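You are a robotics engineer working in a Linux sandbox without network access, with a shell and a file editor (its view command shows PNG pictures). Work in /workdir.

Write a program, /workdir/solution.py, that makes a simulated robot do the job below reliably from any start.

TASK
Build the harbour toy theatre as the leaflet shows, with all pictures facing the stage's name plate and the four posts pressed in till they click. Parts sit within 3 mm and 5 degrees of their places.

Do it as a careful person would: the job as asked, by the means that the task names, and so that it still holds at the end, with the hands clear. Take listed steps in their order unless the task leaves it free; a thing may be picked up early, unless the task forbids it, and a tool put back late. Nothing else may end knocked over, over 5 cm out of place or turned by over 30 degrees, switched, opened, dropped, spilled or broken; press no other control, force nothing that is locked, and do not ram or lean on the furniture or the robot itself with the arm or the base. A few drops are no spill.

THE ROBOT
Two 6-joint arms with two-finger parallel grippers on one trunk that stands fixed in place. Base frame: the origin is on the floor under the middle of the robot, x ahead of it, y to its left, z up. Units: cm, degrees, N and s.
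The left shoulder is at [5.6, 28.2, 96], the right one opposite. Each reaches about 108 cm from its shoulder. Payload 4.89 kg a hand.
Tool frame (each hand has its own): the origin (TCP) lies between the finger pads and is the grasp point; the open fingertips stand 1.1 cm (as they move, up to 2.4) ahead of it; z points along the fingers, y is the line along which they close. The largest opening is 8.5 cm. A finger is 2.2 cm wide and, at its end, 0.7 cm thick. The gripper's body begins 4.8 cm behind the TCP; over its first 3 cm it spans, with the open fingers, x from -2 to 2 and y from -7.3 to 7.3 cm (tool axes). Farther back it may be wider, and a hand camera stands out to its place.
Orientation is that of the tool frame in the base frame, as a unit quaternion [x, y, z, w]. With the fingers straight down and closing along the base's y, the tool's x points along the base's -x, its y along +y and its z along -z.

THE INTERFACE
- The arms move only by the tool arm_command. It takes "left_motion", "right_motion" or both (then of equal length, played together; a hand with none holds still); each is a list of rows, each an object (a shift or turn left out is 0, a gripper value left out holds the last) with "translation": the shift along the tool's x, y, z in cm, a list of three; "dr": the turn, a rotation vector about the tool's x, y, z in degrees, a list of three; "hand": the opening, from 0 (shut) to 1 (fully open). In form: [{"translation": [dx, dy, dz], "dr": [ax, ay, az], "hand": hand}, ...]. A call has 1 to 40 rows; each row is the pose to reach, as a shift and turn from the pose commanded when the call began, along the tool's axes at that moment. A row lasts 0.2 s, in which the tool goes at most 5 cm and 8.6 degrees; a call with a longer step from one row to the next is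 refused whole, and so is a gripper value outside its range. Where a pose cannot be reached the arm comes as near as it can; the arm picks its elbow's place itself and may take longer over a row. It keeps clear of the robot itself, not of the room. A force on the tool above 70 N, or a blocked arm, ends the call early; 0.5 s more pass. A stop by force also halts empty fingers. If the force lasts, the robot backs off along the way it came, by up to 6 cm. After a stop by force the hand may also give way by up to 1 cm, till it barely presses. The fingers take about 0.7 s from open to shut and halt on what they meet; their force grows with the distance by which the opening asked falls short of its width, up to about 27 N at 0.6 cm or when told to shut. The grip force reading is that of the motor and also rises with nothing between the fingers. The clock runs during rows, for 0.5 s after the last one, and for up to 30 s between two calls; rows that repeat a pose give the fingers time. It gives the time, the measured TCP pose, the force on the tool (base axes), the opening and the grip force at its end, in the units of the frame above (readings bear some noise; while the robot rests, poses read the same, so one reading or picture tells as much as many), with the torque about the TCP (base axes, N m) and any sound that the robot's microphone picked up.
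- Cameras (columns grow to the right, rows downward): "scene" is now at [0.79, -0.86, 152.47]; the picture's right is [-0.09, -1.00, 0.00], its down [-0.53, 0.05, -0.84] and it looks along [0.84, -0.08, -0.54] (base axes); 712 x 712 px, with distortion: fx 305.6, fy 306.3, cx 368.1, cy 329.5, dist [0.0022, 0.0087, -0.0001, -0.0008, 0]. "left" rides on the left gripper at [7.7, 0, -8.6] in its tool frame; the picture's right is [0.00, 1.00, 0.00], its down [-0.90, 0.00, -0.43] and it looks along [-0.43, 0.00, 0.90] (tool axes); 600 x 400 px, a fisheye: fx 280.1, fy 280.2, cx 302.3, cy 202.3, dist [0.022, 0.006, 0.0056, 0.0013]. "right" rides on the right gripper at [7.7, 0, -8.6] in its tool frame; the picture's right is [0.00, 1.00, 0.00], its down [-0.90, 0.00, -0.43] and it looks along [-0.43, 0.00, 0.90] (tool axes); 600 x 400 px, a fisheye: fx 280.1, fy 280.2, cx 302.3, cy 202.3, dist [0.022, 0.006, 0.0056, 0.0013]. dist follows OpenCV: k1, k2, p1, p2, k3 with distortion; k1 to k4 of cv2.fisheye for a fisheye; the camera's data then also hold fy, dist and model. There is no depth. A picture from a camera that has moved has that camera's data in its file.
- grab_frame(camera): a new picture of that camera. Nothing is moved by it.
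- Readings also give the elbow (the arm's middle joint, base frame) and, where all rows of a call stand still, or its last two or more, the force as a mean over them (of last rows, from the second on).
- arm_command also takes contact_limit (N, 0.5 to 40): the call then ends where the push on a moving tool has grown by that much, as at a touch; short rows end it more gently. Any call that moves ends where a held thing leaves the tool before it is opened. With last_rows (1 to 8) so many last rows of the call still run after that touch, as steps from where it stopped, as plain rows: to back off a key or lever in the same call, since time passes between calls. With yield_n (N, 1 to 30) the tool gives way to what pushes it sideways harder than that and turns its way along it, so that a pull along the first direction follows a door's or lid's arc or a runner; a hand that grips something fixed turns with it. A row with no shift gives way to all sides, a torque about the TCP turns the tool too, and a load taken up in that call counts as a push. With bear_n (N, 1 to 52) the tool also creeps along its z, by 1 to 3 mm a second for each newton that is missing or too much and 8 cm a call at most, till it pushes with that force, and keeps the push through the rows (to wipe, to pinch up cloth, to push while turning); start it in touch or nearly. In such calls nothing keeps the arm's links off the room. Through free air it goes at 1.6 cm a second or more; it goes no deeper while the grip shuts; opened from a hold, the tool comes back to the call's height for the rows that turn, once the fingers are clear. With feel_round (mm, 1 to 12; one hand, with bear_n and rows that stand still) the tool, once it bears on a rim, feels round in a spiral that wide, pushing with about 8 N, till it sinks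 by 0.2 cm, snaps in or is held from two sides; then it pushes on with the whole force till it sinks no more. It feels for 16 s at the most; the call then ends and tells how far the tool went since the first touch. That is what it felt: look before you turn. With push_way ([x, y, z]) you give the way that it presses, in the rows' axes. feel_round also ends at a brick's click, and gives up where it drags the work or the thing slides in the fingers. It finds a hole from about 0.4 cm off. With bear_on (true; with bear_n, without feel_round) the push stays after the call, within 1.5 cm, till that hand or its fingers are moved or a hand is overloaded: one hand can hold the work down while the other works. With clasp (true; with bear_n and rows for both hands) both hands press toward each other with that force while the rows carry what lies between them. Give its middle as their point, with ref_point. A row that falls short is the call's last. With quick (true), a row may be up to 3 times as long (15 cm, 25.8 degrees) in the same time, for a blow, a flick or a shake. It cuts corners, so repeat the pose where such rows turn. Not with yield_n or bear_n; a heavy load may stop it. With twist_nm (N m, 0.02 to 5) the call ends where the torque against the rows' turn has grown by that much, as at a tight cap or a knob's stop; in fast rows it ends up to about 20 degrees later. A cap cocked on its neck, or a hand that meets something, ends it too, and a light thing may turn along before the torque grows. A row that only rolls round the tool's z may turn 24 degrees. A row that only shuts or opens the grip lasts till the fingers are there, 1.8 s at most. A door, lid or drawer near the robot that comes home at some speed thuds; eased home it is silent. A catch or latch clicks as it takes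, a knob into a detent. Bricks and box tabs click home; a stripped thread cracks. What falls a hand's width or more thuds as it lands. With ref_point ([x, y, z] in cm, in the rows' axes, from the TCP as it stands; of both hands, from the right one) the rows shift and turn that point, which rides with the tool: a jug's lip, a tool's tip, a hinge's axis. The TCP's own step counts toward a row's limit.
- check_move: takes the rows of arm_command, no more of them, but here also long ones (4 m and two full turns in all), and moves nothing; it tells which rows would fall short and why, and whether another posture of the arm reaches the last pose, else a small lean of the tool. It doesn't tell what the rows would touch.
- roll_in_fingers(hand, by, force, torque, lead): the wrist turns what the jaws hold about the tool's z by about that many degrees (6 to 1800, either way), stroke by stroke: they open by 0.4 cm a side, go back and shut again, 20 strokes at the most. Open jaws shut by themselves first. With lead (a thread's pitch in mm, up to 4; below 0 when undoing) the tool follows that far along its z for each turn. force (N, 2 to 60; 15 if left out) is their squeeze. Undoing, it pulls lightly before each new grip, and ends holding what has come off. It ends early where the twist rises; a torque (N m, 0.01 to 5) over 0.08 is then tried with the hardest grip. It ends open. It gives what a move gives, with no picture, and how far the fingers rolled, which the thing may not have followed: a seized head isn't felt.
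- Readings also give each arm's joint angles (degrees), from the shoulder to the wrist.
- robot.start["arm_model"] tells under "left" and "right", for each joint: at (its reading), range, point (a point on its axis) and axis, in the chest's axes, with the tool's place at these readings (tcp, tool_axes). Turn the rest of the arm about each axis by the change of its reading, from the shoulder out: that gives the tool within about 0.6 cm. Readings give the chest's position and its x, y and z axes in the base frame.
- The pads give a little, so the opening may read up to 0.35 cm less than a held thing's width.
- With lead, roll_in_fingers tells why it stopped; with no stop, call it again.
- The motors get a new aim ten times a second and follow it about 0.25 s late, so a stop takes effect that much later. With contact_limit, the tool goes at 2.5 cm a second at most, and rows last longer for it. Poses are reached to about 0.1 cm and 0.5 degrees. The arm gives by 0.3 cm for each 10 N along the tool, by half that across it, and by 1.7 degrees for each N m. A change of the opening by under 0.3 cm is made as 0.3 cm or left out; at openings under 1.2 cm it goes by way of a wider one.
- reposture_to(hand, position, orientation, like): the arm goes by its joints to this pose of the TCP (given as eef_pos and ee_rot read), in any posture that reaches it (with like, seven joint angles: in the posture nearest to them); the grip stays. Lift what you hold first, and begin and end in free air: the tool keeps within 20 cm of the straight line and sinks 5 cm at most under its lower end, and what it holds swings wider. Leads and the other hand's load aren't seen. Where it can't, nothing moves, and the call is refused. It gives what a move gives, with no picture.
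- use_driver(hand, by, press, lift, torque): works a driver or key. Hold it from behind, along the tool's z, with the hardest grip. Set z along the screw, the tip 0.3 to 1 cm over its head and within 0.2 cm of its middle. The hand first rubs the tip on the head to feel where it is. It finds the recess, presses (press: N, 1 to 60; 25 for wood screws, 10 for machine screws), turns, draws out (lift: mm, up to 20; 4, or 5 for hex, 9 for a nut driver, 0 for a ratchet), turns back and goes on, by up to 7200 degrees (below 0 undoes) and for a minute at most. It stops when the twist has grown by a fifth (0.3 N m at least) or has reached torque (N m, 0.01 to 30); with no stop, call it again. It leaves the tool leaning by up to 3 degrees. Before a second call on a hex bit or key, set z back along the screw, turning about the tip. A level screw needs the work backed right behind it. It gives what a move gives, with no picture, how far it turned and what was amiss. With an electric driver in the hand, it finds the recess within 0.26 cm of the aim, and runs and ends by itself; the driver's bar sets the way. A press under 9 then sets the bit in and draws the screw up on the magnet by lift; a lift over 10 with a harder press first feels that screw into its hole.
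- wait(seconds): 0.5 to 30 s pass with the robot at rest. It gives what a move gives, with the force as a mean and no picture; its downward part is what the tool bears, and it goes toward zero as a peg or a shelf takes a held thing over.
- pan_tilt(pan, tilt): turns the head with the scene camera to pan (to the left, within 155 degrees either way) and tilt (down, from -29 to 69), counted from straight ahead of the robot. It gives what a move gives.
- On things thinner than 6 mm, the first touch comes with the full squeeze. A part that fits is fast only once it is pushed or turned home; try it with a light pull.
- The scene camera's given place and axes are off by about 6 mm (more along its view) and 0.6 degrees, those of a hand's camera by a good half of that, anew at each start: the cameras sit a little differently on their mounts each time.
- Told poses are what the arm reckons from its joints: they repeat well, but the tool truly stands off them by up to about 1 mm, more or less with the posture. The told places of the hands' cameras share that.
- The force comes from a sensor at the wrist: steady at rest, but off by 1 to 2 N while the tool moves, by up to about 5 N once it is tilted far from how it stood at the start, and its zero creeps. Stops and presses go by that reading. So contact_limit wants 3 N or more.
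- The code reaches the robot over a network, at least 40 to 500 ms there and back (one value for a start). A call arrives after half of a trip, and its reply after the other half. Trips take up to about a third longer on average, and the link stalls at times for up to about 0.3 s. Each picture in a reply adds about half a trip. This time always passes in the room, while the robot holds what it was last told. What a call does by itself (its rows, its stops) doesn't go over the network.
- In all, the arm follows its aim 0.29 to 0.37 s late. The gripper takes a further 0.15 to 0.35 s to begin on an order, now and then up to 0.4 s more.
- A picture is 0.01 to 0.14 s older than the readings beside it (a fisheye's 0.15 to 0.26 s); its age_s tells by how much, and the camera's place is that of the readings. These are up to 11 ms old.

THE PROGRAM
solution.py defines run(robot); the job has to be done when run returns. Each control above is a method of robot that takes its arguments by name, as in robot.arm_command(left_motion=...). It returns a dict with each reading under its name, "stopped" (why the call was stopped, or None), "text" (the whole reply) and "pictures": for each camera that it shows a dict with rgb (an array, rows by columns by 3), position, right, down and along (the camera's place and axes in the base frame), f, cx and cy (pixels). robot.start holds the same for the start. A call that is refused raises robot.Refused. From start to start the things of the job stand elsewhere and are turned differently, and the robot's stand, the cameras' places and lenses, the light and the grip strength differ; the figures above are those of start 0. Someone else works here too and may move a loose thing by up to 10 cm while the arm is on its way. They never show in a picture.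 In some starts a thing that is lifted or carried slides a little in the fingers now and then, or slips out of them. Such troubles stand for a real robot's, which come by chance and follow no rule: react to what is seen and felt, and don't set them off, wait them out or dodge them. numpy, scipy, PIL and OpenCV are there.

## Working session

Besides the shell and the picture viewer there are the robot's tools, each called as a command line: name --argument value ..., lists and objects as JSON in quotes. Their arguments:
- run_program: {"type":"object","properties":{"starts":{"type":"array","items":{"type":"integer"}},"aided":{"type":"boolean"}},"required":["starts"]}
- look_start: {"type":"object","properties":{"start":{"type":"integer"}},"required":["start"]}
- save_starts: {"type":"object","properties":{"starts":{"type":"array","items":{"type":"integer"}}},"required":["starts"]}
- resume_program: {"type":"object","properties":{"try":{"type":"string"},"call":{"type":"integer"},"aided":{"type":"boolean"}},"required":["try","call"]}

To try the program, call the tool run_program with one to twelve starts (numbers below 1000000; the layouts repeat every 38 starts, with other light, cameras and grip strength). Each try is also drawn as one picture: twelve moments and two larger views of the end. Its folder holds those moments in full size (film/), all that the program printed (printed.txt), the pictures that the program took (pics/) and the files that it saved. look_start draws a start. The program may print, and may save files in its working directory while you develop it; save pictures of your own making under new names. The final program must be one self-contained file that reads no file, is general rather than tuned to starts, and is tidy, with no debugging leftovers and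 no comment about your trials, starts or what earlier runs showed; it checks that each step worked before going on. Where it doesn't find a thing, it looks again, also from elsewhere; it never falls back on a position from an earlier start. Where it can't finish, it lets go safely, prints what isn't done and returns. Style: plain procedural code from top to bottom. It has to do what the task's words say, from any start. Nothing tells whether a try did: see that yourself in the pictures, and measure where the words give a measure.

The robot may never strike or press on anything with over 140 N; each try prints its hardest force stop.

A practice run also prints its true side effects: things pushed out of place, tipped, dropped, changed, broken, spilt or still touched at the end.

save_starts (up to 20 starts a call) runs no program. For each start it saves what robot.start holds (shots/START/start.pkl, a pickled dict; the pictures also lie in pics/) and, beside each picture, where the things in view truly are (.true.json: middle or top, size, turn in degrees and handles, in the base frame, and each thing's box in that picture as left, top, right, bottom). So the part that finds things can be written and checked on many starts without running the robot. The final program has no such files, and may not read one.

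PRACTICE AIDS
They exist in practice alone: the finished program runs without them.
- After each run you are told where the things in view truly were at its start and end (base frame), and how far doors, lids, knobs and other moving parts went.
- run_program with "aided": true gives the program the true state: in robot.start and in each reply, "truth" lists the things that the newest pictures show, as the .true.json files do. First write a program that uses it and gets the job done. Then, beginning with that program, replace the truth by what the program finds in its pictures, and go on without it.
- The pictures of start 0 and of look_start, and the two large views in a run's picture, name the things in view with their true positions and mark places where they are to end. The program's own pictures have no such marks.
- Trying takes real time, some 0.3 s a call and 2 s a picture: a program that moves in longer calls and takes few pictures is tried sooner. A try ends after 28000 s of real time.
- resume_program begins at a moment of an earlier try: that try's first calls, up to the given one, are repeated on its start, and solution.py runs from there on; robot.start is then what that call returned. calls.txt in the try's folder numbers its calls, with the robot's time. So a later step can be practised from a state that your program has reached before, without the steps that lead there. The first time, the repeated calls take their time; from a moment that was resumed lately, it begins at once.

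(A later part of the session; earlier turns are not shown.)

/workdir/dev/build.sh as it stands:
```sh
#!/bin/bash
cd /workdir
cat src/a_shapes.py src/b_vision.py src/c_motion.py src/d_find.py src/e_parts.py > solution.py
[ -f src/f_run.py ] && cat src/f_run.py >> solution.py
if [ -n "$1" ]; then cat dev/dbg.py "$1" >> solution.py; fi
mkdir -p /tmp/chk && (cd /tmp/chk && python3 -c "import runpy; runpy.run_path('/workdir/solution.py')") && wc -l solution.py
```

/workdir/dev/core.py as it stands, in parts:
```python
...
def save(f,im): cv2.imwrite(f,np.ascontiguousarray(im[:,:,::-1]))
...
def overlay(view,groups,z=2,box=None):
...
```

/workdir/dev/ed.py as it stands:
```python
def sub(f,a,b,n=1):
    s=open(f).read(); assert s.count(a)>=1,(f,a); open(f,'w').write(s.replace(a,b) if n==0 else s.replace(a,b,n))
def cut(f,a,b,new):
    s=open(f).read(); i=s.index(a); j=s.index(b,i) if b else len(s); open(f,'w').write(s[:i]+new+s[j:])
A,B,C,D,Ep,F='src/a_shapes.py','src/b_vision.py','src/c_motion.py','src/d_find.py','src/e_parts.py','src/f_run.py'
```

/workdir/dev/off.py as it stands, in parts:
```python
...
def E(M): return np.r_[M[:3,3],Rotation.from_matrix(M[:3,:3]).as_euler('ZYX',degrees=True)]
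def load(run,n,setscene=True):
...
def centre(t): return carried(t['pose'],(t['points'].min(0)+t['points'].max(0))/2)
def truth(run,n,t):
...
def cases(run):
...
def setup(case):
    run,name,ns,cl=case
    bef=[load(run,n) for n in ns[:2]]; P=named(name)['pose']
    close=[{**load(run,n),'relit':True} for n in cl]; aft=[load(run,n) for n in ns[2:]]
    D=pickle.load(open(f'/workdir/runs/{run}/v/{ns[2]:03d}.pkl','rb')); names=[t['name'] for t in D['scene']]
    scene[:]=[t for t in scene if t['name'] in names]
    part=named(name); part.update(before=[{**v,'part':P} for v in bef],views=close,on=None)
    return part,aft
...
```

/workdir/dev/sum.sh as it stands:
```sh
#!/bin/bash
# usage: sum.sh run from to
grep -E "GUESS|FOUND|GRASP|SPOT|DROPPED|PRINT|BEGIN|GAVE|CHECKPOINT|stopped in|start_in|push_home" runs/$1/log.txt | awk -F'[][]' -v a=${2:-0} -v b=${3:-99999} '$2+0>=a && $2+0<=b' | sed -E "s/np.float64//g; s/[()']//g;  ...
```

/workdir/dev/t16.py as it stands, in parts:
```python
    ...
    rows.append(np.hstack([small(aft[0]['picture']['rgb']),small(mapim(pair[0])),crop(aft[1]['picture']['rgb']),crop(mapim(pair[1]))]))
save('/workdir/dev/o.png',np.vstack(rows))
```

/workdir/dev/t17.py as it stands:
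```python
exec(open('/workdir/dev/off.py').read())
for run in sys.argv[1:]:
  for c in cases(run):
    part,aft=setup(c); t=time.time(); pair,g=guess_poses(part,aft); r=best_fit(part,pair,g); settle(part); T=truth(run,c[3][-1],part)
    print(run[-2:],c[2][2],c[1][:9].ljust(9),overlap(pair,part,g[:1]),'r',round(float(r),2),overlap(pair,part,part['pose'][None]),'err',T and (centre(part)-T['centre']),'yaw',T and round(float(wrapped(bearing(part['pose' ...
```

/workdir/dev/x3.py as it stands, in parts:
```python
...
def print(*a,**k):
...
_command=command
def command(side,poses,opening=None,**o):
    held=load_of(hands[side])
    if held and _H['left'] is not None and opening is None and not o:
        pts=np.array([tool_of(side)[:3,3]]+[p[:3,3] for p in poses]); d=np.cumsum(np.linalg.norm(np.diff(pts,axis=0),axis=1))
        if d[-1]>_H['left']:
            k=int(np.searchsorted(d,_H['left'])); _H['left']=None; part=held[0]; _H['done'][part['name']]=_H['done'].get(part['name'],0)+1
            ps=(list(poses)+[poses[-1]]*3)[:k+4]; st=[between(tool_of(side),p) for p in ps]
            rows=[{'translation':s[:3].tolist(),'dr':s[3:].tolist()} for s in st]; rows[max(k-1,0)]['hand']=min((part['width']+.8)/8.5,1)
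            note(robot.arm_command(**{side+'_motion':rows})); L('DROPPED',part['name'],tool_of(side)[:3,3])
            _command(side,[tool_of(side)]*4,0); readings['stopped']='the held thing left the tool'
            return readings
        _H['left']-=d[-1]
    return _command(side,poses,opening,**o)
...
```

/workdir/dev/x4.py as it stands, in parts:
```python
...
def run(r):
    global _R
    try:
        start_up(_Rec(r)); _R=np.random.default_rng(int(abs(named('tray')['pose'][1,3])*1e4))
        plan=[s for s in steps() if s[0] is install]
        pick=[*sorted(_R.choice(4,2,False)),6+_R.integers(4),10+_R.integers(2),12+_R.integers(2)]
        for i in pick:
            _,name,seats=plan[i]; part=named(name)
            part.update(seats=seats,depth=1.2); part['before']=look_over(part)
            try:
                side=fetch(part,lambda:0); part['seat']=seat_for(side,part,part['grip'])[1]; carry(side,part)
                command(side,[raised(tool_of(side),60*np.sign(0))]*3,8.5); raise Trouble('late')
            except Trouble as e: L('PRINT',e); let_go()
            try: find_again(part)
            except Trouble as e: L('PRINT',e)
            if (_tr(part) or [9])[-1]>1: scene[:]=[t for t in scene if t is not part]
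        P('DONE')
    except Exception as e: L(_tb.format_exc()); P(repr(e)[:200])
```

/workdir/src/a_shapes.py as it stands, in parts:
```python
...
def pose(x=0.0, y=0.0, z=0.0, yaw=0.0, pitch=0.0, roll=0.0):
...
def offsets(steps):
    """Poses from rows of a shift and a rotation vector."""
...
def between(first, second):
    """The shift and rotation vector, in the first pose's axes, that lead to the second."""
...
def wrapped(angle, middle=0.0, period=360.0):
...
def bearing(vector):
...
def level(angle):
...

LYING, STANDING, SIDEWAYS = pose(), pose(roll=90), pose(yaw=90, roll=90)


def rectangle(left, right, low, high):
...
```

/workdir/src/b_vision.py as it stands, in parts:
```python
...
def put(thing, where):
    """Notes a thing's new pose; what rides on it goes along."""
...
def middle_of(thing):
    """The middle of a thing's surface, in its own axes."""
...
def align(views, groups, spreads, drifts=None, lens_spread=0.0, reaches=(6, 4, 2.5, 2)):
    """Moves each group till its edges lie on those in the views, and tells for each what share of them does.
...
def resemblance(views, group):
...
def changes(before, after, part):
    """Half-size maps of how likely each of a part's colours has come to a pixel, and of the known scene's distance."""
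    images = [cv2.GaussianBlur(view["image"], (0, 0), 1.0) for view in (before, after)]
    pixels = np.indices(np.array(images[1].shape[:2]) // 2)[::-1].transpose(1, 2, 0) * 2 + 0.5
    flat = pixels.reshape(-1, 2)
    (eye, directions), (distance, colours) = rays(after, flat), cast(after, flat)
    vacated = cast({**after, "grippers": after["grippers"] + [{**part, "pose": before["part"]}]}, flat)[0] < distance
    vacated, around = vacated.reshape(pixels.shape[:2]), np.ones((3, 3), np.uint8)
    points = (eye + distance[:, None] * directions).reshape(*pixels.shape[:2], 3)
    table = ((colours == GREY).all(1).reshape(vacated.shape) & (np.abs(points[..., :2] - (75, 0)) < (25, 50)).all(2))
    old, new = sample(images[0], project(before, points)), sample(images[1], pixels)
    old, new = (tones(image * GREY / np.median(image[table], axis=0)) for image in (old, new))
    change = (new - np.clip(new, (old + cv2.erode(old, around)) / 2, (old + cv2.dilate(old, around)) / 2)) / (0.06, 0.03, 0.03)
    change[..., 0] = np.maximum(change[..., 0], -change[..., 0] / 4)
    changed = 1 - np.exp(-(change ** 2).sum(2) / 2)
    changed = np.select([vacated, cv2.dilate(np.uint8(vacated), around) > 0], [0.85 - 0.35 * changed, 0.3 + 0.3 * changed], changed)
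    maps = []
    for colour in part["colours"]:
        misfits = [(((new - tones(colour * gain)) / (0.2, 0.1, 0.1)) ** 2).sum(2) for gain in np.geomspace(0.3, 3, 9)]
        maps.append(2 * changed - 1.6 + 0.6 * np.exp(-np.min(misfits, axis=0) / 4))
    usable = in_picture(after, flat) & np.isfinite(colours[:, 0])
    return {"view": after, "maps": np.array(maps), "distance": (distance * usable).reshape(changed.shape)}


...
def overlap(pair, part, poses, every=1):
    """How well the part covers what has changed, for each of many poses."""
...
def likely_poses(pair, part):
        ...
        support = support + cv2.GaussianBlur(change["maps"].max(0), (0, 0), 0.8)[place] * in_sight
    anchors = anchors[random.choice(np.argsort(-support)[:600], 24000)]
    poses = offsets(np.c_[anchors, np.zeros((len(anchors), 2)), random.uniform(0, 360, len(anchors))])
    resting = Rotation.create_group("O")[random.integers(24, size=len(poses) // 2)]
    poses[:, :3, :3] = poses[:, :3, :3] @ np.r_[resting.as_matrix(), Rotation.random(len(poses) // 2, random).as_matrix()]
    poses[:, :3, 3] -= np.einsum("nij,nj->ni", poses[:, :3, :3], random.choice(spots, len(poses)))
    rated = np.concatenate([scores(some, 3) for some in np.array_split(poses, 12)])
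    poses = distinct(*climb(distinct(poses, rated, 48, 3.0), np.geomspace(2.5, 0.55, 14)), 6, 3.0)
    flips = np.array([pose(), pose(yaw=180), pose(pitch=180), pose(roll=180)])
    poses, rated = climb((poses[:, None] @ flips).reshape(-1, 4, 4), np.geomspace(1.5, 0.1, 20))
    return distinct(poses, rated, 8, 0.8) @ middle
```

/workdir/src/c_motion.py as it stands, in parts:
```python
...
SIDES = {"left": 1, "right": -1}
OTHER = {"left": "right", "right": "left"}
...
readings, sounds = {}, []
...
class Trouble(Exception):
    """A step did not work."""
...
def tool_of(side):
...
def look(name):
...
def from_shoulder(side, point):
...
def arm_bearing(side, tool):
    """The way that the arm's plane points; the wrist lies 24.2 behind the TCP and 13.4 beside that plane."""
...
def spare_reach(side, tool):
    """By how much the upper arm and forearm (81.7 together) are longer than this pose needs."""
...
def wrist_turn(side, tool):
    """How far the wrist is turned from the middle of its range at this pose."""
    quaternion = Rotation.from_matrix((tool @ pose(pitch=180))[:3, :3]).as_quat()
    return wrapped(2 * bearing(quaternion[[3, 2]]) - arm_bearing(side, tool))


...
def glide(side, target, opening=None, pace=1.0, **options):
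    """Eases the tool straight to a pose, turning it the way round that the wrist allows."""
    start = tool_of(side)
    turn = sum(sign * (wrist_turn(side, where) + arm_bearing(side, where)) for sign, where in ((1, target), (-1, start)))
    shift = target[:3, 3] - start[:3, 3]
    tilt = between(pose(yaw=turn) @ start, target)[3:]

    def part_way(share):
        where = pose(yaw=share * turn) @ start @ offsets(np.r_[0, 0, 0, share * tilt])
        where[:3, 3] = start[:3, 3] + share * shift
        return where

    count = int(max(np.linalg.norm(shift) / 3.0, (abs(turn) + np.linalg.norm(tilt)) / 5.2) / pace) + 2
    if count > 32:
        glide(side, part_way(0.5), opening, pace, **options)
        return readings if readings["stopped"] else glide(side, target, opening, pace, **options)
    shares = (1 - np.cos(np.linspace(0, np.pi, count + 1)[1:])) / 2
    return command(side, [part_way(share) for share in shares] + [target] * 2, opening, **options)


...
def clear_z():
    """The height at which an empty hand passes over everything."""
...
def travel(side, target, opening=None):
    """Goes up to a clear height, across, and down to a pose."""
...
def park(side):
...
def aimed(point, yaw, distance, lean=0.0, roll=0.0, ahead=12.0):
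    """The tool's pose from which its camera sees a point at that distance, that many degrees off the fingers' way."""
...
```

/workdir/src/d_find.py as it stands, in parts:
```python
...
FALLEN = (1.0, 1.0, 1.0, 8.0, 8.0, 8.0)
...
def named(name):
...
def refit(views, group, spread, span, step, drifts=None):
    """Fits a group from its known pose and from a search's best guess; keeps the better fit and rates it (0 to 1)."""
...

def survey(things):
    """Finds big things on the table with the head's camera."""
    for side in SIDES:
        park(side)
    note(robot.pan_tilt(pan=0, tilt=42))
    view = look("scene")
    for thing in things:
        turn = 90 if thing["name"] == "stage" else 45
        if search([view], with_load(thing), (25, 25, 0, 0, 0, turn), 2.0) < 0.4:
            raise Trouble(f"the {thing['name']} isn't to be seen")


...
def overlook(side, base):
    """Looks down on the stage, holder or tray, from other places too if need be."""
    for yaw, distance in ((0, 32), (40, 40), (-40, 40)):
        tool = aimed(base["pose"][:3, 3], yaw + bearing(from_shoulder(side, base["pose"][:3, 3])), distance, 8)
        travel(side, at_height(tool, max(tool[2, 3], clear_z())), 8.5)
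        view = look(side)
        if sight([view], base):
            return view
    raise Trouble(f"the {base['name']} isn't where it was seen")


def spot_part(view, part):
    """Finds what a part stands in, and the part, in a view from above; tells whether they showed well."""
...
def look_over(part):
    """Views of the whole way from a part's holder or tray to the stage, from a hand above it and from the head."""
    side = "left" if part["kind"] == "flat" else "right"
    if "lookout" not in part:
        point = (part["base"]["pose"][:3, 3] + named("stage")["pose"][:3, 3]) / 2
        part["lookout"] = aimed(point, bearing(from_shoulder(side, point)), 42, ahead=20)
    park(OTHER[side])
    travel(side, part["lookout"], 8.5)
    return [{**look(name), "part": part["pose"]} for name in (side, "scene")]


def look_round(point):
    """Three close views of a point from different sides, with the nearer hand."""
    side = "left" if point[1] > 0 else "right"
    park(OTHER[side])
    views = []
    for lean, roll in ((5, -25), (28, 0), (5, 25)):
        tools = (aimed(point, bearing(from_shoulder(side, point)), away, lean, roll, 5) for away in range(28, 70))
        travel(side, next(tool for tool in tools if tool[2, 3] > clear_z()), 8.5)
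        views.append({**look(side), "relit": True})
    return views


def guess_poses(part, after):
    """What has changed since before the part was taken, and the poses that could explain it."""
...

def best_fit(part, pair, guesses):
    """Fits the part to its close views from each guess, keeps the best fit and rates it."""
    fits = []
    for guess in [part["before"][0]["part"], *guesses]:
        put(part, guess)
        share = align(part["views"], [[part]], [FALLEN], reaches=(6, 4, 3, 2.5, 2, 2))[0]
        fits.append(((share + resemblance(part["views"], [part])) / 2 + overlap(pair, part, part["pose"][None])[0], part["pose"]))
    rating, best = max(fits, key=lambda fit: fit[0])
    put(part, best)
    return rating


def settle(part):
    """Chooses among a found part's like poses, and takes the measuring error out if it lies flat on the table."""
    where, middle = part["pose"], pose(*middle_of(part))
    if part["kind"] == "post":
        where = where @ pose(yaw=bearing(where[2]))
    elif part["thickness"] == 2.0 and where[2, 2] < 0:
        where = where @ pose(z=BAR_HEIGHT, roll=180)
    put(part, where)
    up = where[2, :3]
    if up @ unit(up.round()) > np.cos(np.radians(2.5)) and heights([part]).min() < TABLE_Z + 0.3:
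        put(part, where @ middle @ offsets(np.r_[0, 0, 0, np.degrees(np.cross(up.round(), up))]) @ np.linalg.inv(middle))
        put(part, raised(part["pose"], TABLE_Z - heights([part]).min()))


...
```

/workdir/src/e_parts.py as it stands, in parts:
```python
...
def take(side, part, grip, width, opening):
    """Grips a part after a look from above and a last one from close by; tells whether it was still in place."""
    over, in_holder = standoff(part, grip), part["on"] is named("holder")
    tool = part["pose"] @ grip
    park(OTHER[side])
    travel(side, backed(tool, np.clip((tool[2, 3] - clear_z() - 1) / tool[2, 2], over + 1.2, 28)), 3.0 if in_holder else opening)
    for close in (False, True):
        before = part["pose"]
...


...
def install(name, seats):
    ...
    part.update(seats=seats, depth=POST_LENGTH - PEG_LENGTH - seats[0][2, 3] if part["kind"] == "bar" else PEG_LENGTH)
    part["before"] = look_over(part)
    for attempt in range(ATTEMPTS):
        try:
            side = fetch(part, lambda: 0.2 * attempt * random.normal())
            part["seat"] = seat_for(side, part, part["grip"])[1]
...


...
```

```bash
cd /workdir && cat > dev/t18.py <<'EOF'
exec(open('/workdir/dev/off.py').read())
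c=cases(sys.argv[1])[int(sys.argv[2])]
part,aft=setup(c); pair,g=guess_poses(part,aft); T=truth(c[0],c[3][-1],part); print(T)
fits=[]
for guess in [part["before"][0]["part"],*g]:
    put(part,guess); a=centre(part)
    share = align(part["views"], [[part]], [FALLEN], reaches=(6, 4, 3, 2.5, 2, 2))[0]
    r=np.array([share,resemblance(part['views'],[part]),overlap(pair,part,part['pose'][None])[0]]); fits.append((r@(.5,.5,1),part['pose']))
    print(a,centre(part),E(part['pose'])[3:],r)
put(part,fits[int(sys.argv[3])][1])
save('/workdir/dev/o.png',np.hstack([overlay(v,[[part]],2,(150,20,450,300)) for v in part['views']]))
EOF
python3 dev/t18.py 022_start23 0 0
```

```text
{'name': 'low wave flat', 'centre': [80.9, 24.7, 76.8], 'size': [17.0, 0.4, 4.4], 'yaw': -112.0, 'tilt': 0, 'foot_top_z': [74.6, 79.0]}
[80.41 24.45 77.07] [80.41 24.45 77.07] [-112.2    -0.28   -0.25] [0.   0.   0.01]
[80.28 24.02 76.26] [80.28 24.02 76.26] [-113.31   -4.36  175.48] [0.   0.   0.04]
[80.82 24.4  76.49] [80.82 24.4  76.49] [-111.77    2.03    4.41] [0.   0.   0.04]
[80.78 24.81 76.  ] [80.78 24.81 76.  ] [-112.15   -0.71  178.9 ] [0.   0.   0.04]
[80.29 24.44 77.26] [80.29 24.44 77.26] [64.19  8.14 -6.08] [0.   0.   0.04]
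[80.24 24.28 77.61] [80.24 24.28 77.61] [ 63.45   8.94 147.49] [0.   0.   0.03]
[80.13 24.02 76.73] [80.13 24.02 76.73] [-118.13   -9.99 -170.29] [0.   0.   0.03]
[79.76 24.26 78.17] [79.76 24.26 78.17] [ 63.13   8.35 -21.93] [0.   0.   0.03]
[80.25 24.75 77.83] [80.25 24.75 77.83] [-117.76  -10.15   30.83] [0.   0.   0.03]
```

View /workdir/dev/o.png

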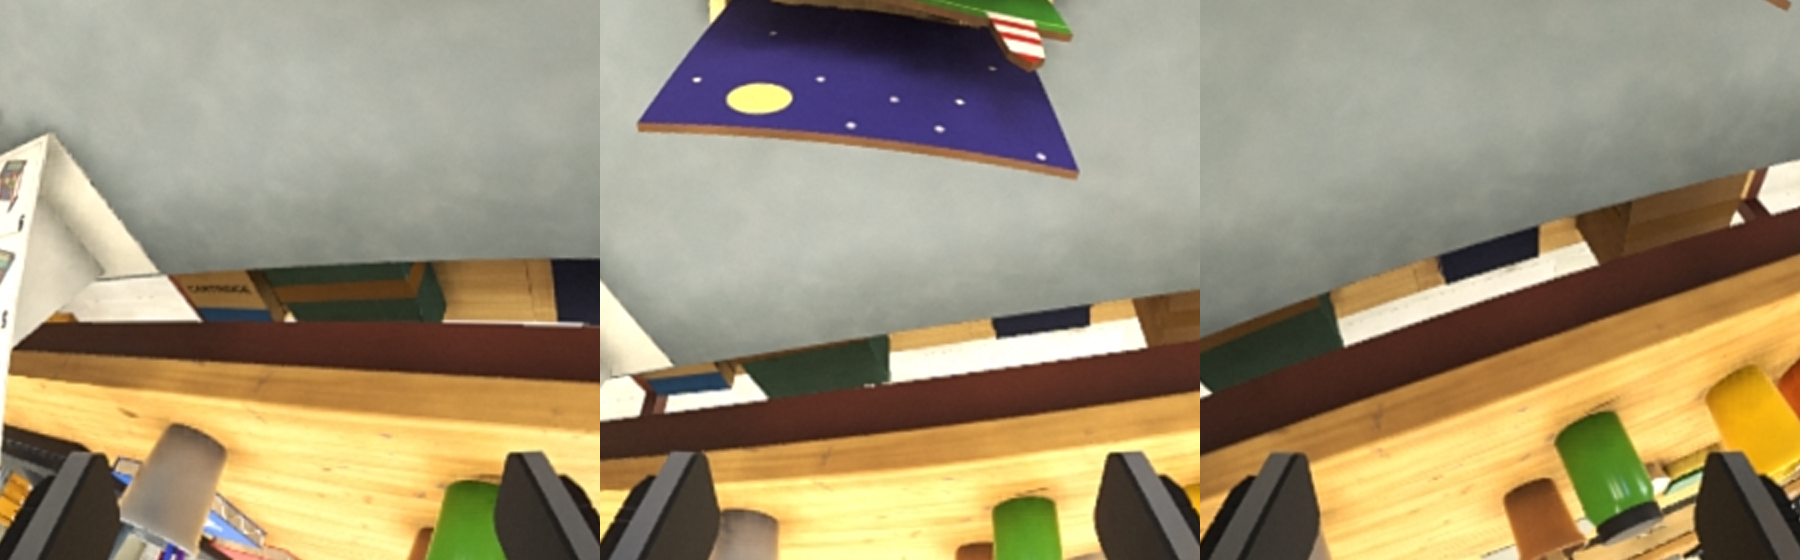

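```bash
cd /workdir && python3 - <<'EOF'
exec(open('dev/ed.py').read())
sub(B,'before["part"]','part["origin"]')
sub(D,'return [{**look(name), "part": part["pose"]} for name in (side, "scene")]','return [look(side), look("scene")]')
sub(D,'part["before"][0]["part"]','part["origin"]',0)
sub(D,'''    last, origin = part["pose"], part["origin"]
''','''    last, origin = part["pose"], part["origin"]
''')
cut(D,'        tools = (aimed(point, bearing(from_shoulder(side, point)), away, lean, roll, 5)','        views.append','''        travel(side, viewpoint(side, point, 28, 0, lean, roll, 5), 8.5)
''')
cut(D,'        tool = aimed(base["pose"][:3, 3], yaw +','        view = look(side)','''        travel(side, viewpoint(side, base["pose"][:3, 3], distance, yaw, 8), 8.5)
''')
cut(D,'        point = (part["base"]["pose"]','    park(OTHER[side])\n    travel(side, part["lookout"]','''        part["lookout"] = viewpoint(side, (part["base"]["pose"] + named("stage")["pose"])[:3, 3] / 2, 42, ahead=20)
''')
sub(D,'def survey(','''def viewpoint(side, point, distance, yaw=0.0, lean=0.0, roll=0.0, ahead=12.0):
    """A clear pose within reach from which a hand's camera sees a point, leaning and standing off more if need be."""
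    yaw, z = yaw + bearing(from_shoulder(side, point)), clear_z()
    for more, farther in itertools.product(range(0, 40, 2), range(20)):
        tool = aimed(point, yaw, distance + farther, lean + more, roll, ahead)
        if tool[2, 3] > z and spare_reach(side, tool) > 0.5:
            return tool
    raise Trouble(f"the {side} hand can't look at {point.round()}")


def survey(''')
sub(Ep,'''    part["before"] = look_over(part)
''','''    part["before"] = look_over(part)
    spot_part(part["before"][0], part)
    part["origin"] = part["pose"]
''')
sub('dev/off.py',"part.update(before=[{**v,'part':P} for v in bef],views=close,on=None)","part.update(before=bef,views=close,on=None); part.setdefault('origin',P)")
sub('dev/t18.py','part["before"][0]["part"]','part["origin"]')
sub('dev/x4.py',"part['before']=look_over(part)","part['before']=look_over(part); spot_part(part['before'][0],part); part['origin']=part['pose']")
EOF
dev/build.sh dev/x3.py
```

```text
1761 solution.py
```

run_program --starts '[24]' --aided true

```text
start 24: the program ran to its end; ended at 1210 s after 472 calls; force stops 0; side effects: none; picture: runs/023_start24/film.png
truly, at the start (base frame, cm): toy theatre stage middle [91.6, -1.0, 75.0], turned -89.0 degrees; low wave flat middle [80.5, 25.4, 76.8], turned -82.0 degrees; sailing boat flat middle [87.4, 26.4, 80.5], turned -82.0 degrees; high wave flat middle [77.0, 24.9, 78.0], turned -82.0 degrees; harbour houses flat middle [83.9, 25.9, 79.9], turned -82.0 degrees; lighthouse hill flat middle [90.9, 26.9, 81.7], turned -82.0 degrees; night sky flat middle [94.3, 27.3, 82.4], turned -82.0 degrees; blue side rail middle [79.9, -30.8, 74.8], turned -88.0 degrees; blue side rail middle [86.9, -35.5, 74.8], turned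 -89.0 degrees; plain back beam middle [91.9, -33.5, 74.8], turned -90.0 degrees; sunburst front beam middle [96.9, -33.5, 76.6], turned -90.0 degrees; red theatre post middle [76.5, -24.5, 83.7], turned -90.0 degrees; red theatre post middle [76.5, -30.5, 83.7], turned -90.0 degrees; red theatre post middle [76.5, -36.5, 83.7], turned -90.0 degrees; red theatre post middle [76.5, -42.5, 83.7], turned -90.0 degrees
truly, at the end (base frame, cm): toy theatre stage middle [64.5, -2.9, 75.0], turned -90.0 degrees; low wave flat middle [59.2, -2.9, 77.0], turned -90.0 degrees; sailing boat flat middle [61.4, -3.0, 80.7], turned -90.0 degrees; high wave flat middle [63.5, -3.0, 78.2], turned -90.0 degrees; harbour houses flat middle [65.5, -2.9, 80.1], turned -90.0 degrees; lighthouse hill flat middle [67.6, -2.9, 81.9], turned -90.0 degrees; night sky flat middle [69.7, -2.9, 82.6], turned -90.0 degrees; blue side rail middle [79.9, -30.8, 74.8], turned -88.0 degrees; blue side rail middle [86.9, -35.5, 74.8], turned -89.0 degrees; plain back beam middle [91.9, -33.5, 74.8], turned -90.0 degrees; sunburst front beam middle [96.9, -33.5, 76.6], turned -90.0 degrees; red theatre post middle [58.7, 7.6, 84.1], turned -147.0 degrees; red theatre post middle [70.3, 7.6, 84.1], turned -90.0 degrees; red theatre post middle [57.8, 23.1, 74.8], turned 126.0 degrees; red theatre post middle [76.5, -42.5, 83.7], turned -90.0 degrees
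the left arm fell short of [68. 28. 90.].. trying the low wave again
the right arm fell short of [ 77. -24. 1..l; trying the post 1 again
the right arm fell short of [ 77. -36. 1..l; trying the post 3 again
the left arm fell short of [ 59. -13. 10..e; trying the post 3 again
[472] GAVE UP the post 3 can't be set in its place
[472] DONE
```

```bash
cd /workdir; dev/sum.sh 023_start24 60 | grep -v "start_in True\|push_home True\|SPOT.*True.*ERR,0.[012]"
```

```text
[ 67] CHECKPOINT 0_install time 182.6 cpu 20
[ 82] DROPPED low wave [67.98 28.04 90.2 ]
[ 83] PRINT the left arm fell short of [68. 28. 90.]: the held thing left the tool; trying the low wave again
[ 83] BEGIN let_go
[ 90] GUESS,low wave,[69,70,89,90],[0.28,0.22,0.2 ,0.17],[69.04,24.22,75.97],[-80.5 ,-0.32,-15.85],[69.2,24.1,76.2],-81.0,0,ERR,0.31
[ 96] FOUND,low wave,[92,94,96],0.98,[69.28,24.14,76.2 ],[-81.4 ,0.34,-0. ],[69.2,24.1,76.2],-81.0,0,ERR,0.09
[ 96] GRASP,low wave,left,[ -4.2 ,0. ,5.05,180. ,0. ,180. ],0.4,1.7999999999999998,tool,[ 68.65,28.29,79.05,98.6 ,-0. ,-180. ]
[122] CHECKPOINT 1_install time 321.6 cpu 38
[157] CHECKPOINT 2_install time 405.9 cpu 48
[188] push_home False,high wave,off,[-0.11,0.04,0.38,0.03,1.63,0.18],F,[0.08,0.03,3.35]
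[203] CHECKPOINT 3_install time 513.3 cpu 64
[237] CHECKPOINT 4_pull_holder time 597.9 cpu 74
[242] arm_command l {contact_limit: 8} [81.81,25.65,76.9] F [0.5,0.0,2.1] w 8.47 stopped in row 4 left hand: the force on the tool changed by as much as w t 612.6
[247] CHECKPOINT 5_install time 621.7 cpu 75
[281] CHECKPOINT 6_install time 705.6 cpu 85
[315] CHECKPOINT 7_return_holder time 789.8 cpu 95
[315] CHECKPOINT 8_park time 789.8 cpu 95
[317] CHECKPOINT 9_install time 797.5 cpu 95
[322] SPOT,post 1,True,[ 76.64,-24.39,83.96],[-90.28,0.3 ,-0.06],[76.5,-24.5,83.7],-90.0,0,ERR,0.31
[324] SPOT,post 1,True,[ 76.65,-24.39,83.95],[-90.31,0.19,0.06],[76.5,-24.5,83.7],-90.0,0,ERR,0.32
[329] DROPPED post 1 [ 76.65 -24.52 110.8 ]
[330] PRINT the right arm fell short of [ 77. -24. 111.]: the held thing left the tool; trying the post 1 again
[330] BEGIN let_go
[334] GUESS,post 1,[319,320,333,334],[0.06,0.06,0.06,0.05],[ 77.03,-24.58,83.66],[61.06,-0.71,-2.99],[76.5,-24.5,83.7],-93.0,0,ERR,0.54
[340] FOUND,post 1,[336,338,340],0.9,[ 76.62,-24.5 ,83.76],[59.6 ,0.04,-0.23],[76.5,-24.5,83.7],-93.0,0,ERR,0.14
[340] GRASP,post 1,right,[ 0. ,0. ,14.3,180. ,0. ,180. ],1.6,3.0,tool,[ 76.61,-24.49,88.81,140.12,0.23,-180. ]
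[342] GRASP,post 1,right,[ -0. ,0. ,15.95,180. ,0. ,180. ],1.6,3.0,tool,[ 76.61,-24.49,90.49,168.59,0.16,180. ]
[344] GRASP,post 1,right,[ -0. ,0. ,15.88,180. ,0. ,180. ],1.6,3.0,tool,[ 76.61,-24.49,90.42,176.02,0.16,180. ]
[346] GRASP,post 1,right,[ 0. ,0. ,14.3,180. ,0. ,180. ],1.6,3.0,tool,[ 76.61,-24.47,88.82,147.56,0.17,-180. ]
[348] GRASP,post 1,right,[ -0. ,0. ,16.06,180. ,0. ,180. ],1.6,3.0,tool,[ 76.61,-24.48,90.59,162.41,0.13,180. ]
[352] GRASP,post 1,right,[ -0. ,0. ,15.9,180. ,0. ,180. ],1.6,3.0,tool,[ 76.62,-24.48,90.43,173.02,0.22,180. ]
[355] GRASP,post 1,right,[ 0. ,0. ,14.3,180. ,0. ,180. ],1.6,3.0,tool,[ 76.62,-24.47,88.81,145.71,0.13,-180. ]
[381] CHECKPOINT 10_install time 955.3 cpu 119
[409] CHECKPOINT 11_install time 1036.0 cpu 128
[422] DROPPED post 3 [ 76.63 -36.45 107.8 ]
[423] PRINT the right arm fell short of [ 77. -36. 111.]: the held thing left the tool; trying the post 3 again
[423] BEGIN let_go
[427] GUESS,post 3,[412,413,426,427],[0.21,0.21,0.21,0.21],[ 83.63,-35.75,79.01],[-97.31,-9.53,70.13],[85.7,-36.7,76.2],-91.0,91,ERR,3.62
[433] FOUND,post 3,[429,431,433],0.7,[ 83.47,-36.62,76.39],[-91.01,-3.11,88.91],[85.7,-36.7,76.2],-91.0,91,ERR,2.24
[433] GRASP,post 3,right,[ 0.6,0. ,8.3,0. ,-90. ,0. ],1.5647998385882909,2.9647998385882905,tool,[ 84.43,-36.64,76.97,178.93,-1.08,180. ]
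[435] SPOT,post 3,True,[ 84.7 ,-36.64,76.34],[ -1.12,-88.7 ,0. ],[85.7,-36.7,76.2],-91.0,91,ERR,1.01
[435] GRASP,post 3,right,[ 0.79,0. ,9.08,0. ,-75. ,0. ],1.5647998385882913,2.9647998385882914,tool,[ 84.9 ,-36.65,77.13,178.88,-16.3 ,180. ]
[437] SPOT,post 3,True,[ 84.7 ,-36.64,76.33],[ -1.09,-88.71,0. ],[85.7,-36.7,76.2],-91.0,91,ERR,1.01
[439] SPOT,post 3,True,[ 84.71,-36.63,76.34],[ -1.07,-88.83,0. ],[85.7,-36.7,76.2],-91.0,91,ERR,1.01
[443] BEGIN hand_over
[463] PRINT the left arm fell short of [ 59. -13. 108.]: None; trying the post 3 again
[463] BEGIN let_go
[463] BEGIN put_down
[467] arm_command l {contact_limit: 5} [58.89,24.06,86.56] F [-0.3,-1.8,0.2] w 1.57 stopped in row 4 left hand: the force on the tool changed by as much as w HELD [ 0.4 0. -1.1] tilt 143 t 1197.2
[472] GAVE UP the post 3 cant be set in its place
[472] BEGIN let_go
```

```bash
cd /workdir && awk -F'[][]' '$2+0>=440 && $2+0<=472' runs/023_start24/log.txt | grep -v "align\|search" | sed -E 's/ +/ /g' | cut -c1-170; python3 dev/t18.py 023_start24 2 1
```

```text
[440] arm_command r {} [85.92, -36.63, 80.43] F [-0.48, -0.31, 0.08] w 2.99 t 1122.5
[441] arm_command r {'contact_limit': 8} [84.84, -36.68, 77.17] F [-0.47, -0.24, 0.05] w 2.99 t 1125.3
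[442] arm_command r {} [84.84, -36.67, 77.17] F [-0.54, -0.19, 0.16] w 1.57 t 1127.9
[443] arm_command r {} [85.43, -36.68, 79.11] F [-0.78, -0.48, -0.42] w 1.57 HELD [-0.1 -0. -1.1] tilt 91 t 1129.9
[443] BEGIN hand_over
[444] TRUTHMOVE red theatre post [86.2, -36.7, 97.3] -91.0 91 by 19.1
[444] arm_command r {} [85.41, -36.64, 98.18] F [-0.88, -0.33, -0.35] w 1.57 HELD [-13.9 -6. 8.3] tilt 0 t 1132.9
[445] TRUTHMOVE red theatre post [59.9, -29.9, 103.1] -91.0 91 by 27.8
[445] arm_command r {} [59.04, -29.88, 104.01] F [-0.47, -0.29, -0.5] w 1.57 HELD [-19.1 -12.3 -18.3] tilt 0 t 1136.5
[446] arm_command r {} [59.03, -30.0, 104.03] F [0.92, 0.83, -1.23] w 1.57 HELD [-0. -0. -1.1] tilt 127 t 1143.1
[447] arm_command l {} [59.12, -10.56, 117.66] F [0.88, -4.69, 0.69] w 4.0 HELD [-0. -0. -1.1] tilt 127 t 1150.3
[449] refit ('REFIT', 'post 3', 0.63, [448, 449])
[450] arm_command l {} [59.2, -15.45, 114.24] F [1.16, -4.74, 0.72] w 4.0 HELD [ 0. -0.1 -1.1] tilt 127 t 1153.9
[452] refit ('REFIT', 'post 3', 0.59, [451, 452])
[453] arm_command l {} [59.11, -18.93, 111.47] F [1.0, -4.93, 1.0] w 4.0 HELD [ 0.1 -0.1 -1.1] tilt 127 t 1157.5
[455] refit ('REFIT', 'post 3', 0.6, [454, 455])
[456] arm_command l {} [59.12, -19.41, 110.9] F [0.56, -4.87, 1.19] w 4.0 HELD [ 0.2 -0.1 -1.1] tilt 127 t 1160.8
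[457] arm_command l {'contact_limit': 8} [59.14, -25.13, 106.43] F [0.97, -4.47, 0.87] w 4.0 HELD [ 0.2 -0.1 -1.1] tilt 127 t 1165.2
[458] arm_command l {} [59.1, -25.13, 106.43] F [-0.32, -4.43, 1.17] w 1.57 HELD [ 0.2 -0. -1.1] tilt 127 t 1167.9
[459] arm_command r {} [58.97, -30.0, 104.03] F [1.64, 0.83, -0.85] w 3.13 HELD [ 0.2 -0. -1.1] tilt 127 t 1170.1
[460] arm_command r {} [58.92, -39.5, 111.33] F [0.96, 1.01, -0.89] w 3.13 HELD [ 0.2 -0. -1.1] tilt 127 t 1172.5
[461] arm_command r {} [42.05, -56.05, 104.99] F [0.17, -0.22, 0.05] w 8.53 HELD [ 0.2 -0. -1.1] tilt 127 t 1179.7
[461] END hand_over
[462] arm_command l {} [58.9, -21.37, 106.94] F [0.0, -2.1, 0.5] w 1.57 left hand out of reach, approached as far as the arm can: row 15 (row 15: joint 3 at its end (1 is
[463] arm_command l {} [58.69, -21.15, 106.84] F [-0.2, -2.5, 0.2] w 1.57 left hand out of reach, approached as far as the arm can: row 4 (row 4: joint 3 at its end (1 is
[463] PRINT the left arm fell short of [ 59. -13. 108.]: None; trying the post 3 again
[463] BEGIN let_go
[463] BEGIN put_down
[464] arm_command l {} [58.7, -21.14, 108.48] F [0.21, -2.49, -0.42] w 1.57 HELD [ 0.2 -0. -1.1] tilt 145 t 1187.2
[465] TRUTHMOVE red theatre post [56.0, 21.9, 103.4] 110.0 145 by 38.7
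[465] arm_command l {} [58.95, 24.06, 108.46] F [-0.22, -2.34, 0.15] w 1.57 HELD [ 0. 64.3 -29.7] tilt 0 t 1191.9
[466] TRUTHMOVE red theatre post [55.9, 21.8, 84.0] 110.0 145 by 19.4
[466] arm_command l {} [58.92, 24.04, 88.99] F [-0.1, -2.15, 0.02] w 1.57 HELD [ 0.2 0. -1.1] tilt 145 t 1194.9
[467] arm_command l {'contact_limit': 5} [58.89, 24.06, 86.56] F [-0.3, -1.8, 0.2] w 1.57 stopped in row 4 (left hand): the force on the tool changed by as much as w HELD
[468] TRUTHMOVE red theatre post [57.8, 23.1, 74.8] 126.0 90 by 12.6
[468] arm_command l {} [58.89, 24.06, 86.59] F [-0.36, -1.96, 0.47] w 3.65 heard: thud HELD [-5.5 -0.4 -5.4] tilt 90 t 1199.6
[469] arm_command l {} [62.84, 26.96, 93.58] F [-0.23, -2.38, 0.43] w 3.65 t 1201.8
[469] END put_down
[470] arm_command l {} [62.84, 26.96, 93.57] F [-0.19, -2.43, 0.11] w 4.64 t 1203.8
[471] arm_command l {} [64.69, 28.3, 96.8] F [-0.25, -2.19, 0.26] w 4.64 t 1205.8
[472] arm_command l {} [42.0, 56.01, 105.12] F [0.93, -0.04, 0.44] w 8.53 t 1210.0
[472] END let_go
[472] GAVE UP the post 3 can't be set in its place
[472] BEGIN let_go
[472] END let_go
[472] DONE
{'name': 'red theatre post', 'centre': [76.5, -42.5, 83.7], 'size': [1.6, 1.6, 18.5], 'yaw': -90.0, 'tilt': 0, 'foot_top_z': [74.4, 92.9]}
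[ 76.52 -36.42  83.69] [ 76.85 -36.36  83.74] [-90.38  -0.34  -0.64] [ 0.13  0.16 -0.19]
[ 83.63 -35.75  79.01] [ 83.47 -36.62  76.39] [-91.01  -3.11  88.91] [0.58 0.62 0.1 ]
[ 84.33 -35.98  78.51] [ 84.18 -35.95  77.98] [ 80.53  -1.71 -71.41] [0.2  0.37 0.17]
[ 83.83 -35.82  78.77] [ 83.9  -35.8   78.28] [139.15  68.39 -29.84] [0.19 0.35 0.17]
[ 84.47 -35.84  79.03] [ 84.87 -36.37  76.97] [-100.79   25.91 -101.88] [0.26 0.42 0.13]
[ 84.83 -35.92  78.77] [ 85.13 -35.99  77.94] [ 83.39   7.19 109.76] [0.2  0.37 0.17]
[ 83.99 -35.62  79.39] [ 84.23 -35.74  78.43] [ -67.49  -52.49 -129.96] [0.14 0.31 0.18]
[ 82.03 -34.92  81.16] [ 81.69 -34.95  80.39] [-157.41   53.34   31.77] [0.14 0.3  0.15]
[ 81.6  -34.7   81.64] [ 81.54 -34.6   81.29] [-94.26 -14.72  66.87] [0.12 0.3  0.16]
```

View /workdir/dev/o.png

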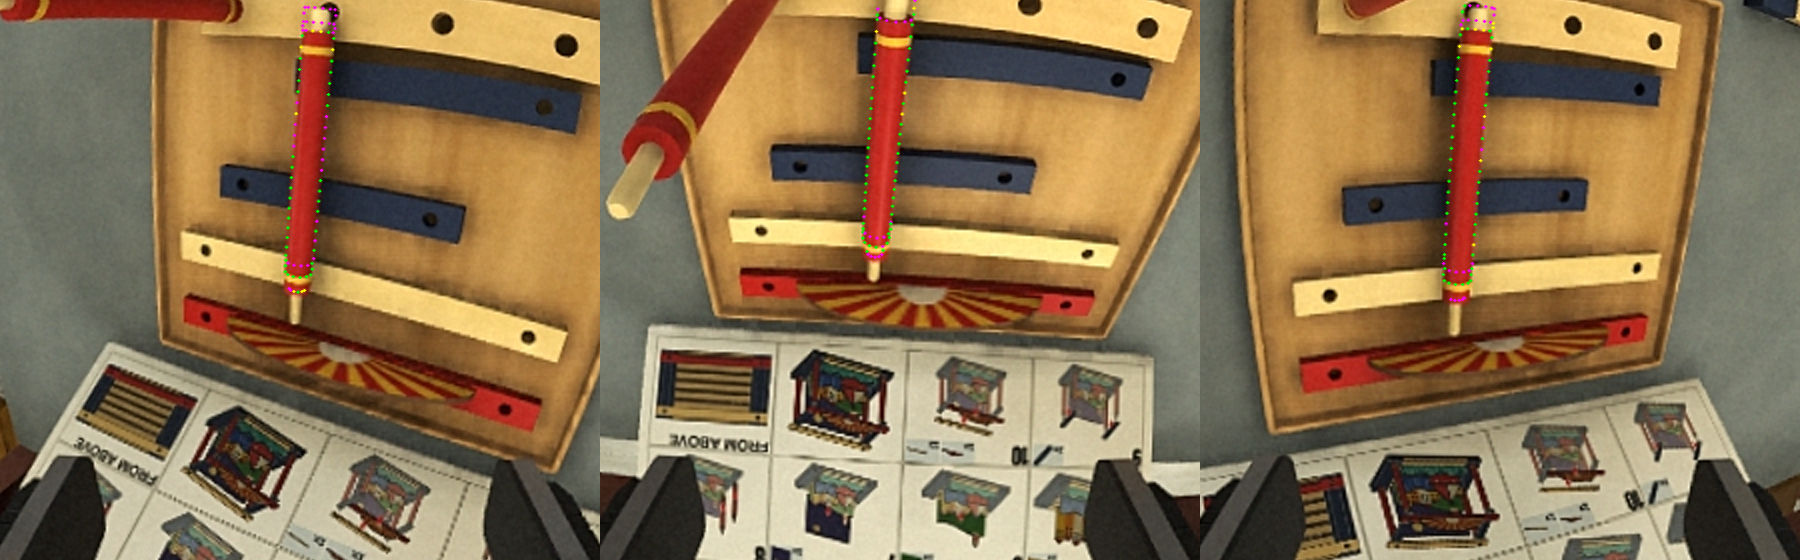

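```bash
cd /workdir && grep -E "^\[46[23]\] arm" runs/023_start24/log.txt | cut -c80-520; python3 - <<'EOF'
import pickle,numpy as np
for n in (449,455):
    D=pickle.load(open(f'runs/023_start24/v/{n}.pkl','rb')); print({k:v for k,v in D['readings'].items() if 'joint' in k or 'ee_rot' in k or 'elbow' in k})
S=pickle.load(open('shots/0/start.pkl','rb'))
for j in S['arm_model']['left']['joints'] if 'joints' in S['arm_model']['left'] else S['arm_model']['left'].items(): print(j)
EOF
cat dev/kin.py
```

```text
and out of reach, approached as far as the arm can: row 15 (row 15: joint 3 at its end (1 is at the shoulder); short by 0.3 cm and 6.0 degrees)  HELD [ 0.2 -0.  -1.1] tilt 144 t 1183.6
 hand out of reach, approached as far as the arm can: row 4 (row 4: joint 3 at its end (1 is at the shoulder); short by 0.2 cm and 3.0 degrees)  HELD [ 0.2  0.  -1.1] tilt 144 t 1185.3
{'left_ee_rot': [-0.633, 0.634, -0.313, -0.314], 'left_joint angles': [19.7, 18.9, 0.0, 82.8, 125.4, 41.4, 120.5], 'left_elbow': [18.69, 36.69, 136.19], 'right_ee_rot': [0.636, 0.634, 0.312, -0.311], 'right_joint angles': [-22.2, 8.7, 0.0, 103.5, 86.4, 42.8, 56.5], 'right_elbow': [12.2, -43.81, 138.0], "left joints allow a turn about the tool's z of": [290.0, -50.0], "right joints allow a turn about the tool's z of": [120.0, -230.0]}
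{'left_ee_rot': [-0.635, 0.636, -0.308, -0.312], 'left_joint angles': [26.8, 28.6, 0.0, 79.0, 137.2, 45.1, 129.1], 'left_elbow': [23.78, 32.18, 133.29], 'right_ee_rot': [0.636, 0.634, 0.312, -0.311], 'right_joint angles': [-22.2, 8.7, 0.0, 103.5, 86.3, 42.8, 56.5], 'right_elbow': [12.2, -43.81, 138.0], "left joints allow a turn about the tool's z of": [300.0, -40.0], "right joints allow a turn about the tool's z of": [120.0, -230.0]}
('at', [1.75, 14.9, 0.0, 83.69, 98.59, 89.99, 1.75])
('range', [[-170.0, 170.0], [-95.0, 112.0], [0.0, 0.0], [2.0, 164.0], [-66.0, 273.0], [-170.0, 170.0], [-175.0, 175.0]])
('point', [[6.0, 42.0, 0.0], [5.58, 28.21, 0.0], [5.58, 28.21, 0.0], [16.9, 40.97, 41.07], [55.65, 39.78, 35.21], [55.26, 27.09, 35.21], [65.25, 26.78, 25.21]])
('axis', [[0.0, 0.0, -1.0], [0.0306, 0.9995, 0.0], [0.0, 0.0, 0.0], [0.0306, 0.9995, 0.0], [-0.0306, -0.9995, 0.0], [0.9995, -0.0306, -0.0001], [0.0001, 0.0001, 1.0]])
('slides', [False, False, False, False, False, False, False])
('tcp', [65.25, 26.78, 11.01])
('tool_axes', [[-1.0, 0.0001, 0.0001], [0.0001, 1.0, -0.0001], [-0.0001, -0.0001, -1.0]])
import numpy as np, pickle
from scipy.spatial.transform import Rotation as Rot
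from scipy.optimize import least_squares
M=pickle.load(open('/workdir/shots/0/start.pkl','rb'))['arm_model']
def fk(h,q):
    m=M[h]; R=np.eye(3); t=np.zeros(3)
    for i in range(7):
        a=np.array(m['axis'][i])
        if not a.any(): continue
        Ri=Rot.from_rotvec(a/np.linalg.norm(a)*np.radians(q[i]-m['at'][i])).as_matrix(); p=np.array(m['point'][i])
        t=t+R@(p-Ri@p); R=R@Ri
    return R@m['tcp']+t+[0,0,96], R@np.array(m['tool_axes']).T
def down(yaw,pitch=0,roll=0):
    return Rot.from_euler('z',yaw,degrees=True)*Rot.from_euler('x',roll,degrees=True)*Rot.from_euler('y',180-pitch,degrees=True)
def spare(h,p,R):
    """81.7 minus the shoulder-to-wrist1 distance"""
    s=1 if h=='left' else -1
    z=R[:,2]; w=np.array(p)-24.2*z-[6,42*s,96]
    r=np.hypot(w[0],w[1]); a=np.arctan2(w[1],w[0])+s*np.arcsin(13.4/r)
    u=np.array([np.cos(a),np.sin(a),0]); n=np.array([-u[1],u[0],0])
    ax=np.cross(z,n); ax/=np.linalg.norm(ax)
    v=w+s*13.4*n-10*ax
    return 81.7-np.linalg.norm(v)
if __name__=='__main__':
    for h,q in (('right',[21.3,63,0,2,65.3,90,47.6]),('left',[-0.3,46.4,0,45.1,91.3,90,105.8])):
        p,R=fk(h,q); print(p,spare(h,p,R))
    import json
    for s in range(38):
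        T={t['name']:t for t in json.load(open(f'/workdir/shots/{s}/pics/000_scene.true.json'))['things']}
        out=[]
        for name,zz,off in (('night sky flat',90.5,0),('night sky flat',90.5,-5),('lighthouse hill flat',86,-3),('sailing boat flat',84,-3),('sunburst front beam',77.5,0),('plain back beam',77.2,0)):
            t=T[name]; y=t['yaw']%180-180; e=np.array([np.cos(np.radians(y)),np.sin(np.radians(y)),0]); p=np.array(t['centre'])+off*e; p[2]=zz
            h='right' if 'beam' in name else 'left'
            for lean in np.arange(0,30,1):
                if spare(h,p+[0,0,2],down(y+90,lean).as_matrix())>0.5: break
            out.append(int(lean))
        print(s,out)
```

```bash
cd /workdir && python3 - <<'EOF'
exec(open('dev/ed.py').read())
cut(C,'    quaternion = Rotation.from_matrix((tool @ pose(pitch=180))','\n\ndef command','''    return bearing(np.cross(level(arm_bearing(side, tool) + 90), tool[:3, 2]) @ tool[:3, :2])
''')
cut(C,'    turn = sum(sign * (wrist_turn','    if count > 32','''    shift = target[:3, 3] - start[:3, 3]
    tilt = Rotation.align_vectors(target[:3, 2] @ start[:3, :3], (0, 0, 1))[0].as_rotvec(degrees=True)
    way_round = sum(sign * (wrist_turn(side, where) + arm_bearing(side, where)) for sign, where in ((1, start), (-1, target)))
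    turn = wrapped(between(start @ offsets(np.r_[0, 0, 0, tilt]), target)[5], way_round)

    def part_way(share):
        return pose(*share * shift) @ start @ offsets(np.r_[0, 0, 0, share * tilt]) @ pose(yaw=share * turn)

    count = int(max(np.linalg.norm(shift) / 3.0, np.hypot(turn, np.linalg.norm(tilt)) / 5.2) / pace) + 2
''')
cut(D,'def best_fit(','def settle(','''def best_fit(part, pair, guesses):
    """Fits the part to its close views from each guess and then turned over; keeps the best fit and rates it."""
    def rated(fit):
        return fit + overlap(pair, part, part["pose"][None])[0], part["pose"]

    fits, views, middle = [], part["views"], pose(*middle_of(part))
    for guess in [part["origin"], *guesses]:
        put(part, guess)
        fits.append(rated((align(views, [[part]], [FALLEN], reaches=(6, 4, 3, 2.5, 2, 2))[0] + resemblance(views, [part])) / 2))
    for turned in max(fits, key=lambda fit: fit[0])[1] @ middle @ FLIPS @ np.linalg.inv(middle):
        put(part, turned)
        fits.append(rated(refit(views, [part], FALLEN, (2, 2, 2, 0, 0, 0), 0.5)))
    rating, best = max(fits, key=lambda fit: fit[0])
    put(part, best)
    return rating


''')
sub(B,'''    flips = np.array([pose(), pose(yaw=180), pose(pitch=180), pose(roll=180)])
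''','')
sub(B,'@ flips)','@ FLIPS)')
sub(A,'''LYING, STANDING, SIDEWAYS = pose(), pose(roll=90), pose(yaw=90, roll=90)
''','''LYING, STANDING, SIDEWAYS = pose(), pose(roll=90), pose(yaw=90, roll=90)
FLIPS = np.array([pose(), pose(yaw=180), pose(pitch=180), pose(roll=180)])
''')
sub(D,'where = where @ pose(yaw=bearing(where[2]))','where = where @ pose(yaw=bearing(-where[1] if where[2, 2] > 0.9 else where[2]))')
sub('dev/t18.py','part["origin"]',"part['origin']")
EOF
cat > /tmp/t.py <<'EOF'
exec(open('/workdir/dev/off.py').read())
for n in (449,455,429,431,433,92):
    load('023_start24',n); print([(round(float(wrist_turn(s,tool_of(s))),1),readings[s+'_joint angles'][-1],round(float(arm_bearing(s,tool_of(s))),1),readings[s+'_joint angles'][0]) for s in SIDES])
EOF
python3 /tmp/t.py; python3 dev/t17.py 022_start23 023_start24
```

```text
[(120.5, 120.5, -19.7, 19.7), (-56.6, 56.5, -22.2, -22.2)]
[(129.1, 129.1, -26.8, 26.8), (-56.5, 56.5, -22.2, -22.2)]
[(-41.7, -41.8, 41.6, -41.6), (-2.1, 2.0, 8.5, 8.5)]
[(-41.7, -41.7, 41.6, -41.6), (10.9, -10.9, -7.8, -7.8)]
[(-41.7, -41.8, 41.6, -41.6), (22.9, -22.8, -18.3, -18.3)]
[(-29.3, -29.3, 12.6, -12.6), (41.8, -41.7, -41.5, -41.5)]
23 89 low wave  [0.04] r 0.04 [0.04] err [-0.62 -0.68 -0.54] yaw -1.3 tilt 174 0 4
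23 130 harbour h [0.58] r 1.4 [0.54] err [ 0.04 -0.07  0.02] yaw 0.3 tilt 24 24 9
23 154 post 3    [0.3] r 1.18 [0.28] err [ 0.08 -0.06 -0.03] yaw -88.5 tilt 95 96 8
23 178 rail 1    [0.45] r 1.04 [0.4] err [ 0.1  -0.04 -0.07] yaw -0.1 tilt 89 88 7
23 201 plain bea [0.26] r 1.11 [0.25] err [ 0.23 -0.03 -0.11] yaw 0.4 tilt 9 0 7
24 89 low wave  [0.28] r 0.98 [0.21] err [ 0.08  0.04 -0.  ] yaw -0.4 tilt 0 0 8
24 333 post 1    [0.06] r 0.9 [0.04] err [0.12 0.   0.06] yaw 3.0 tilt 0 0 8
24 426 post 3    [0.21] r 0.91 [0.1] err [0.09 0.04 0.13] yaw 90.0 tilt 91 91 9
```

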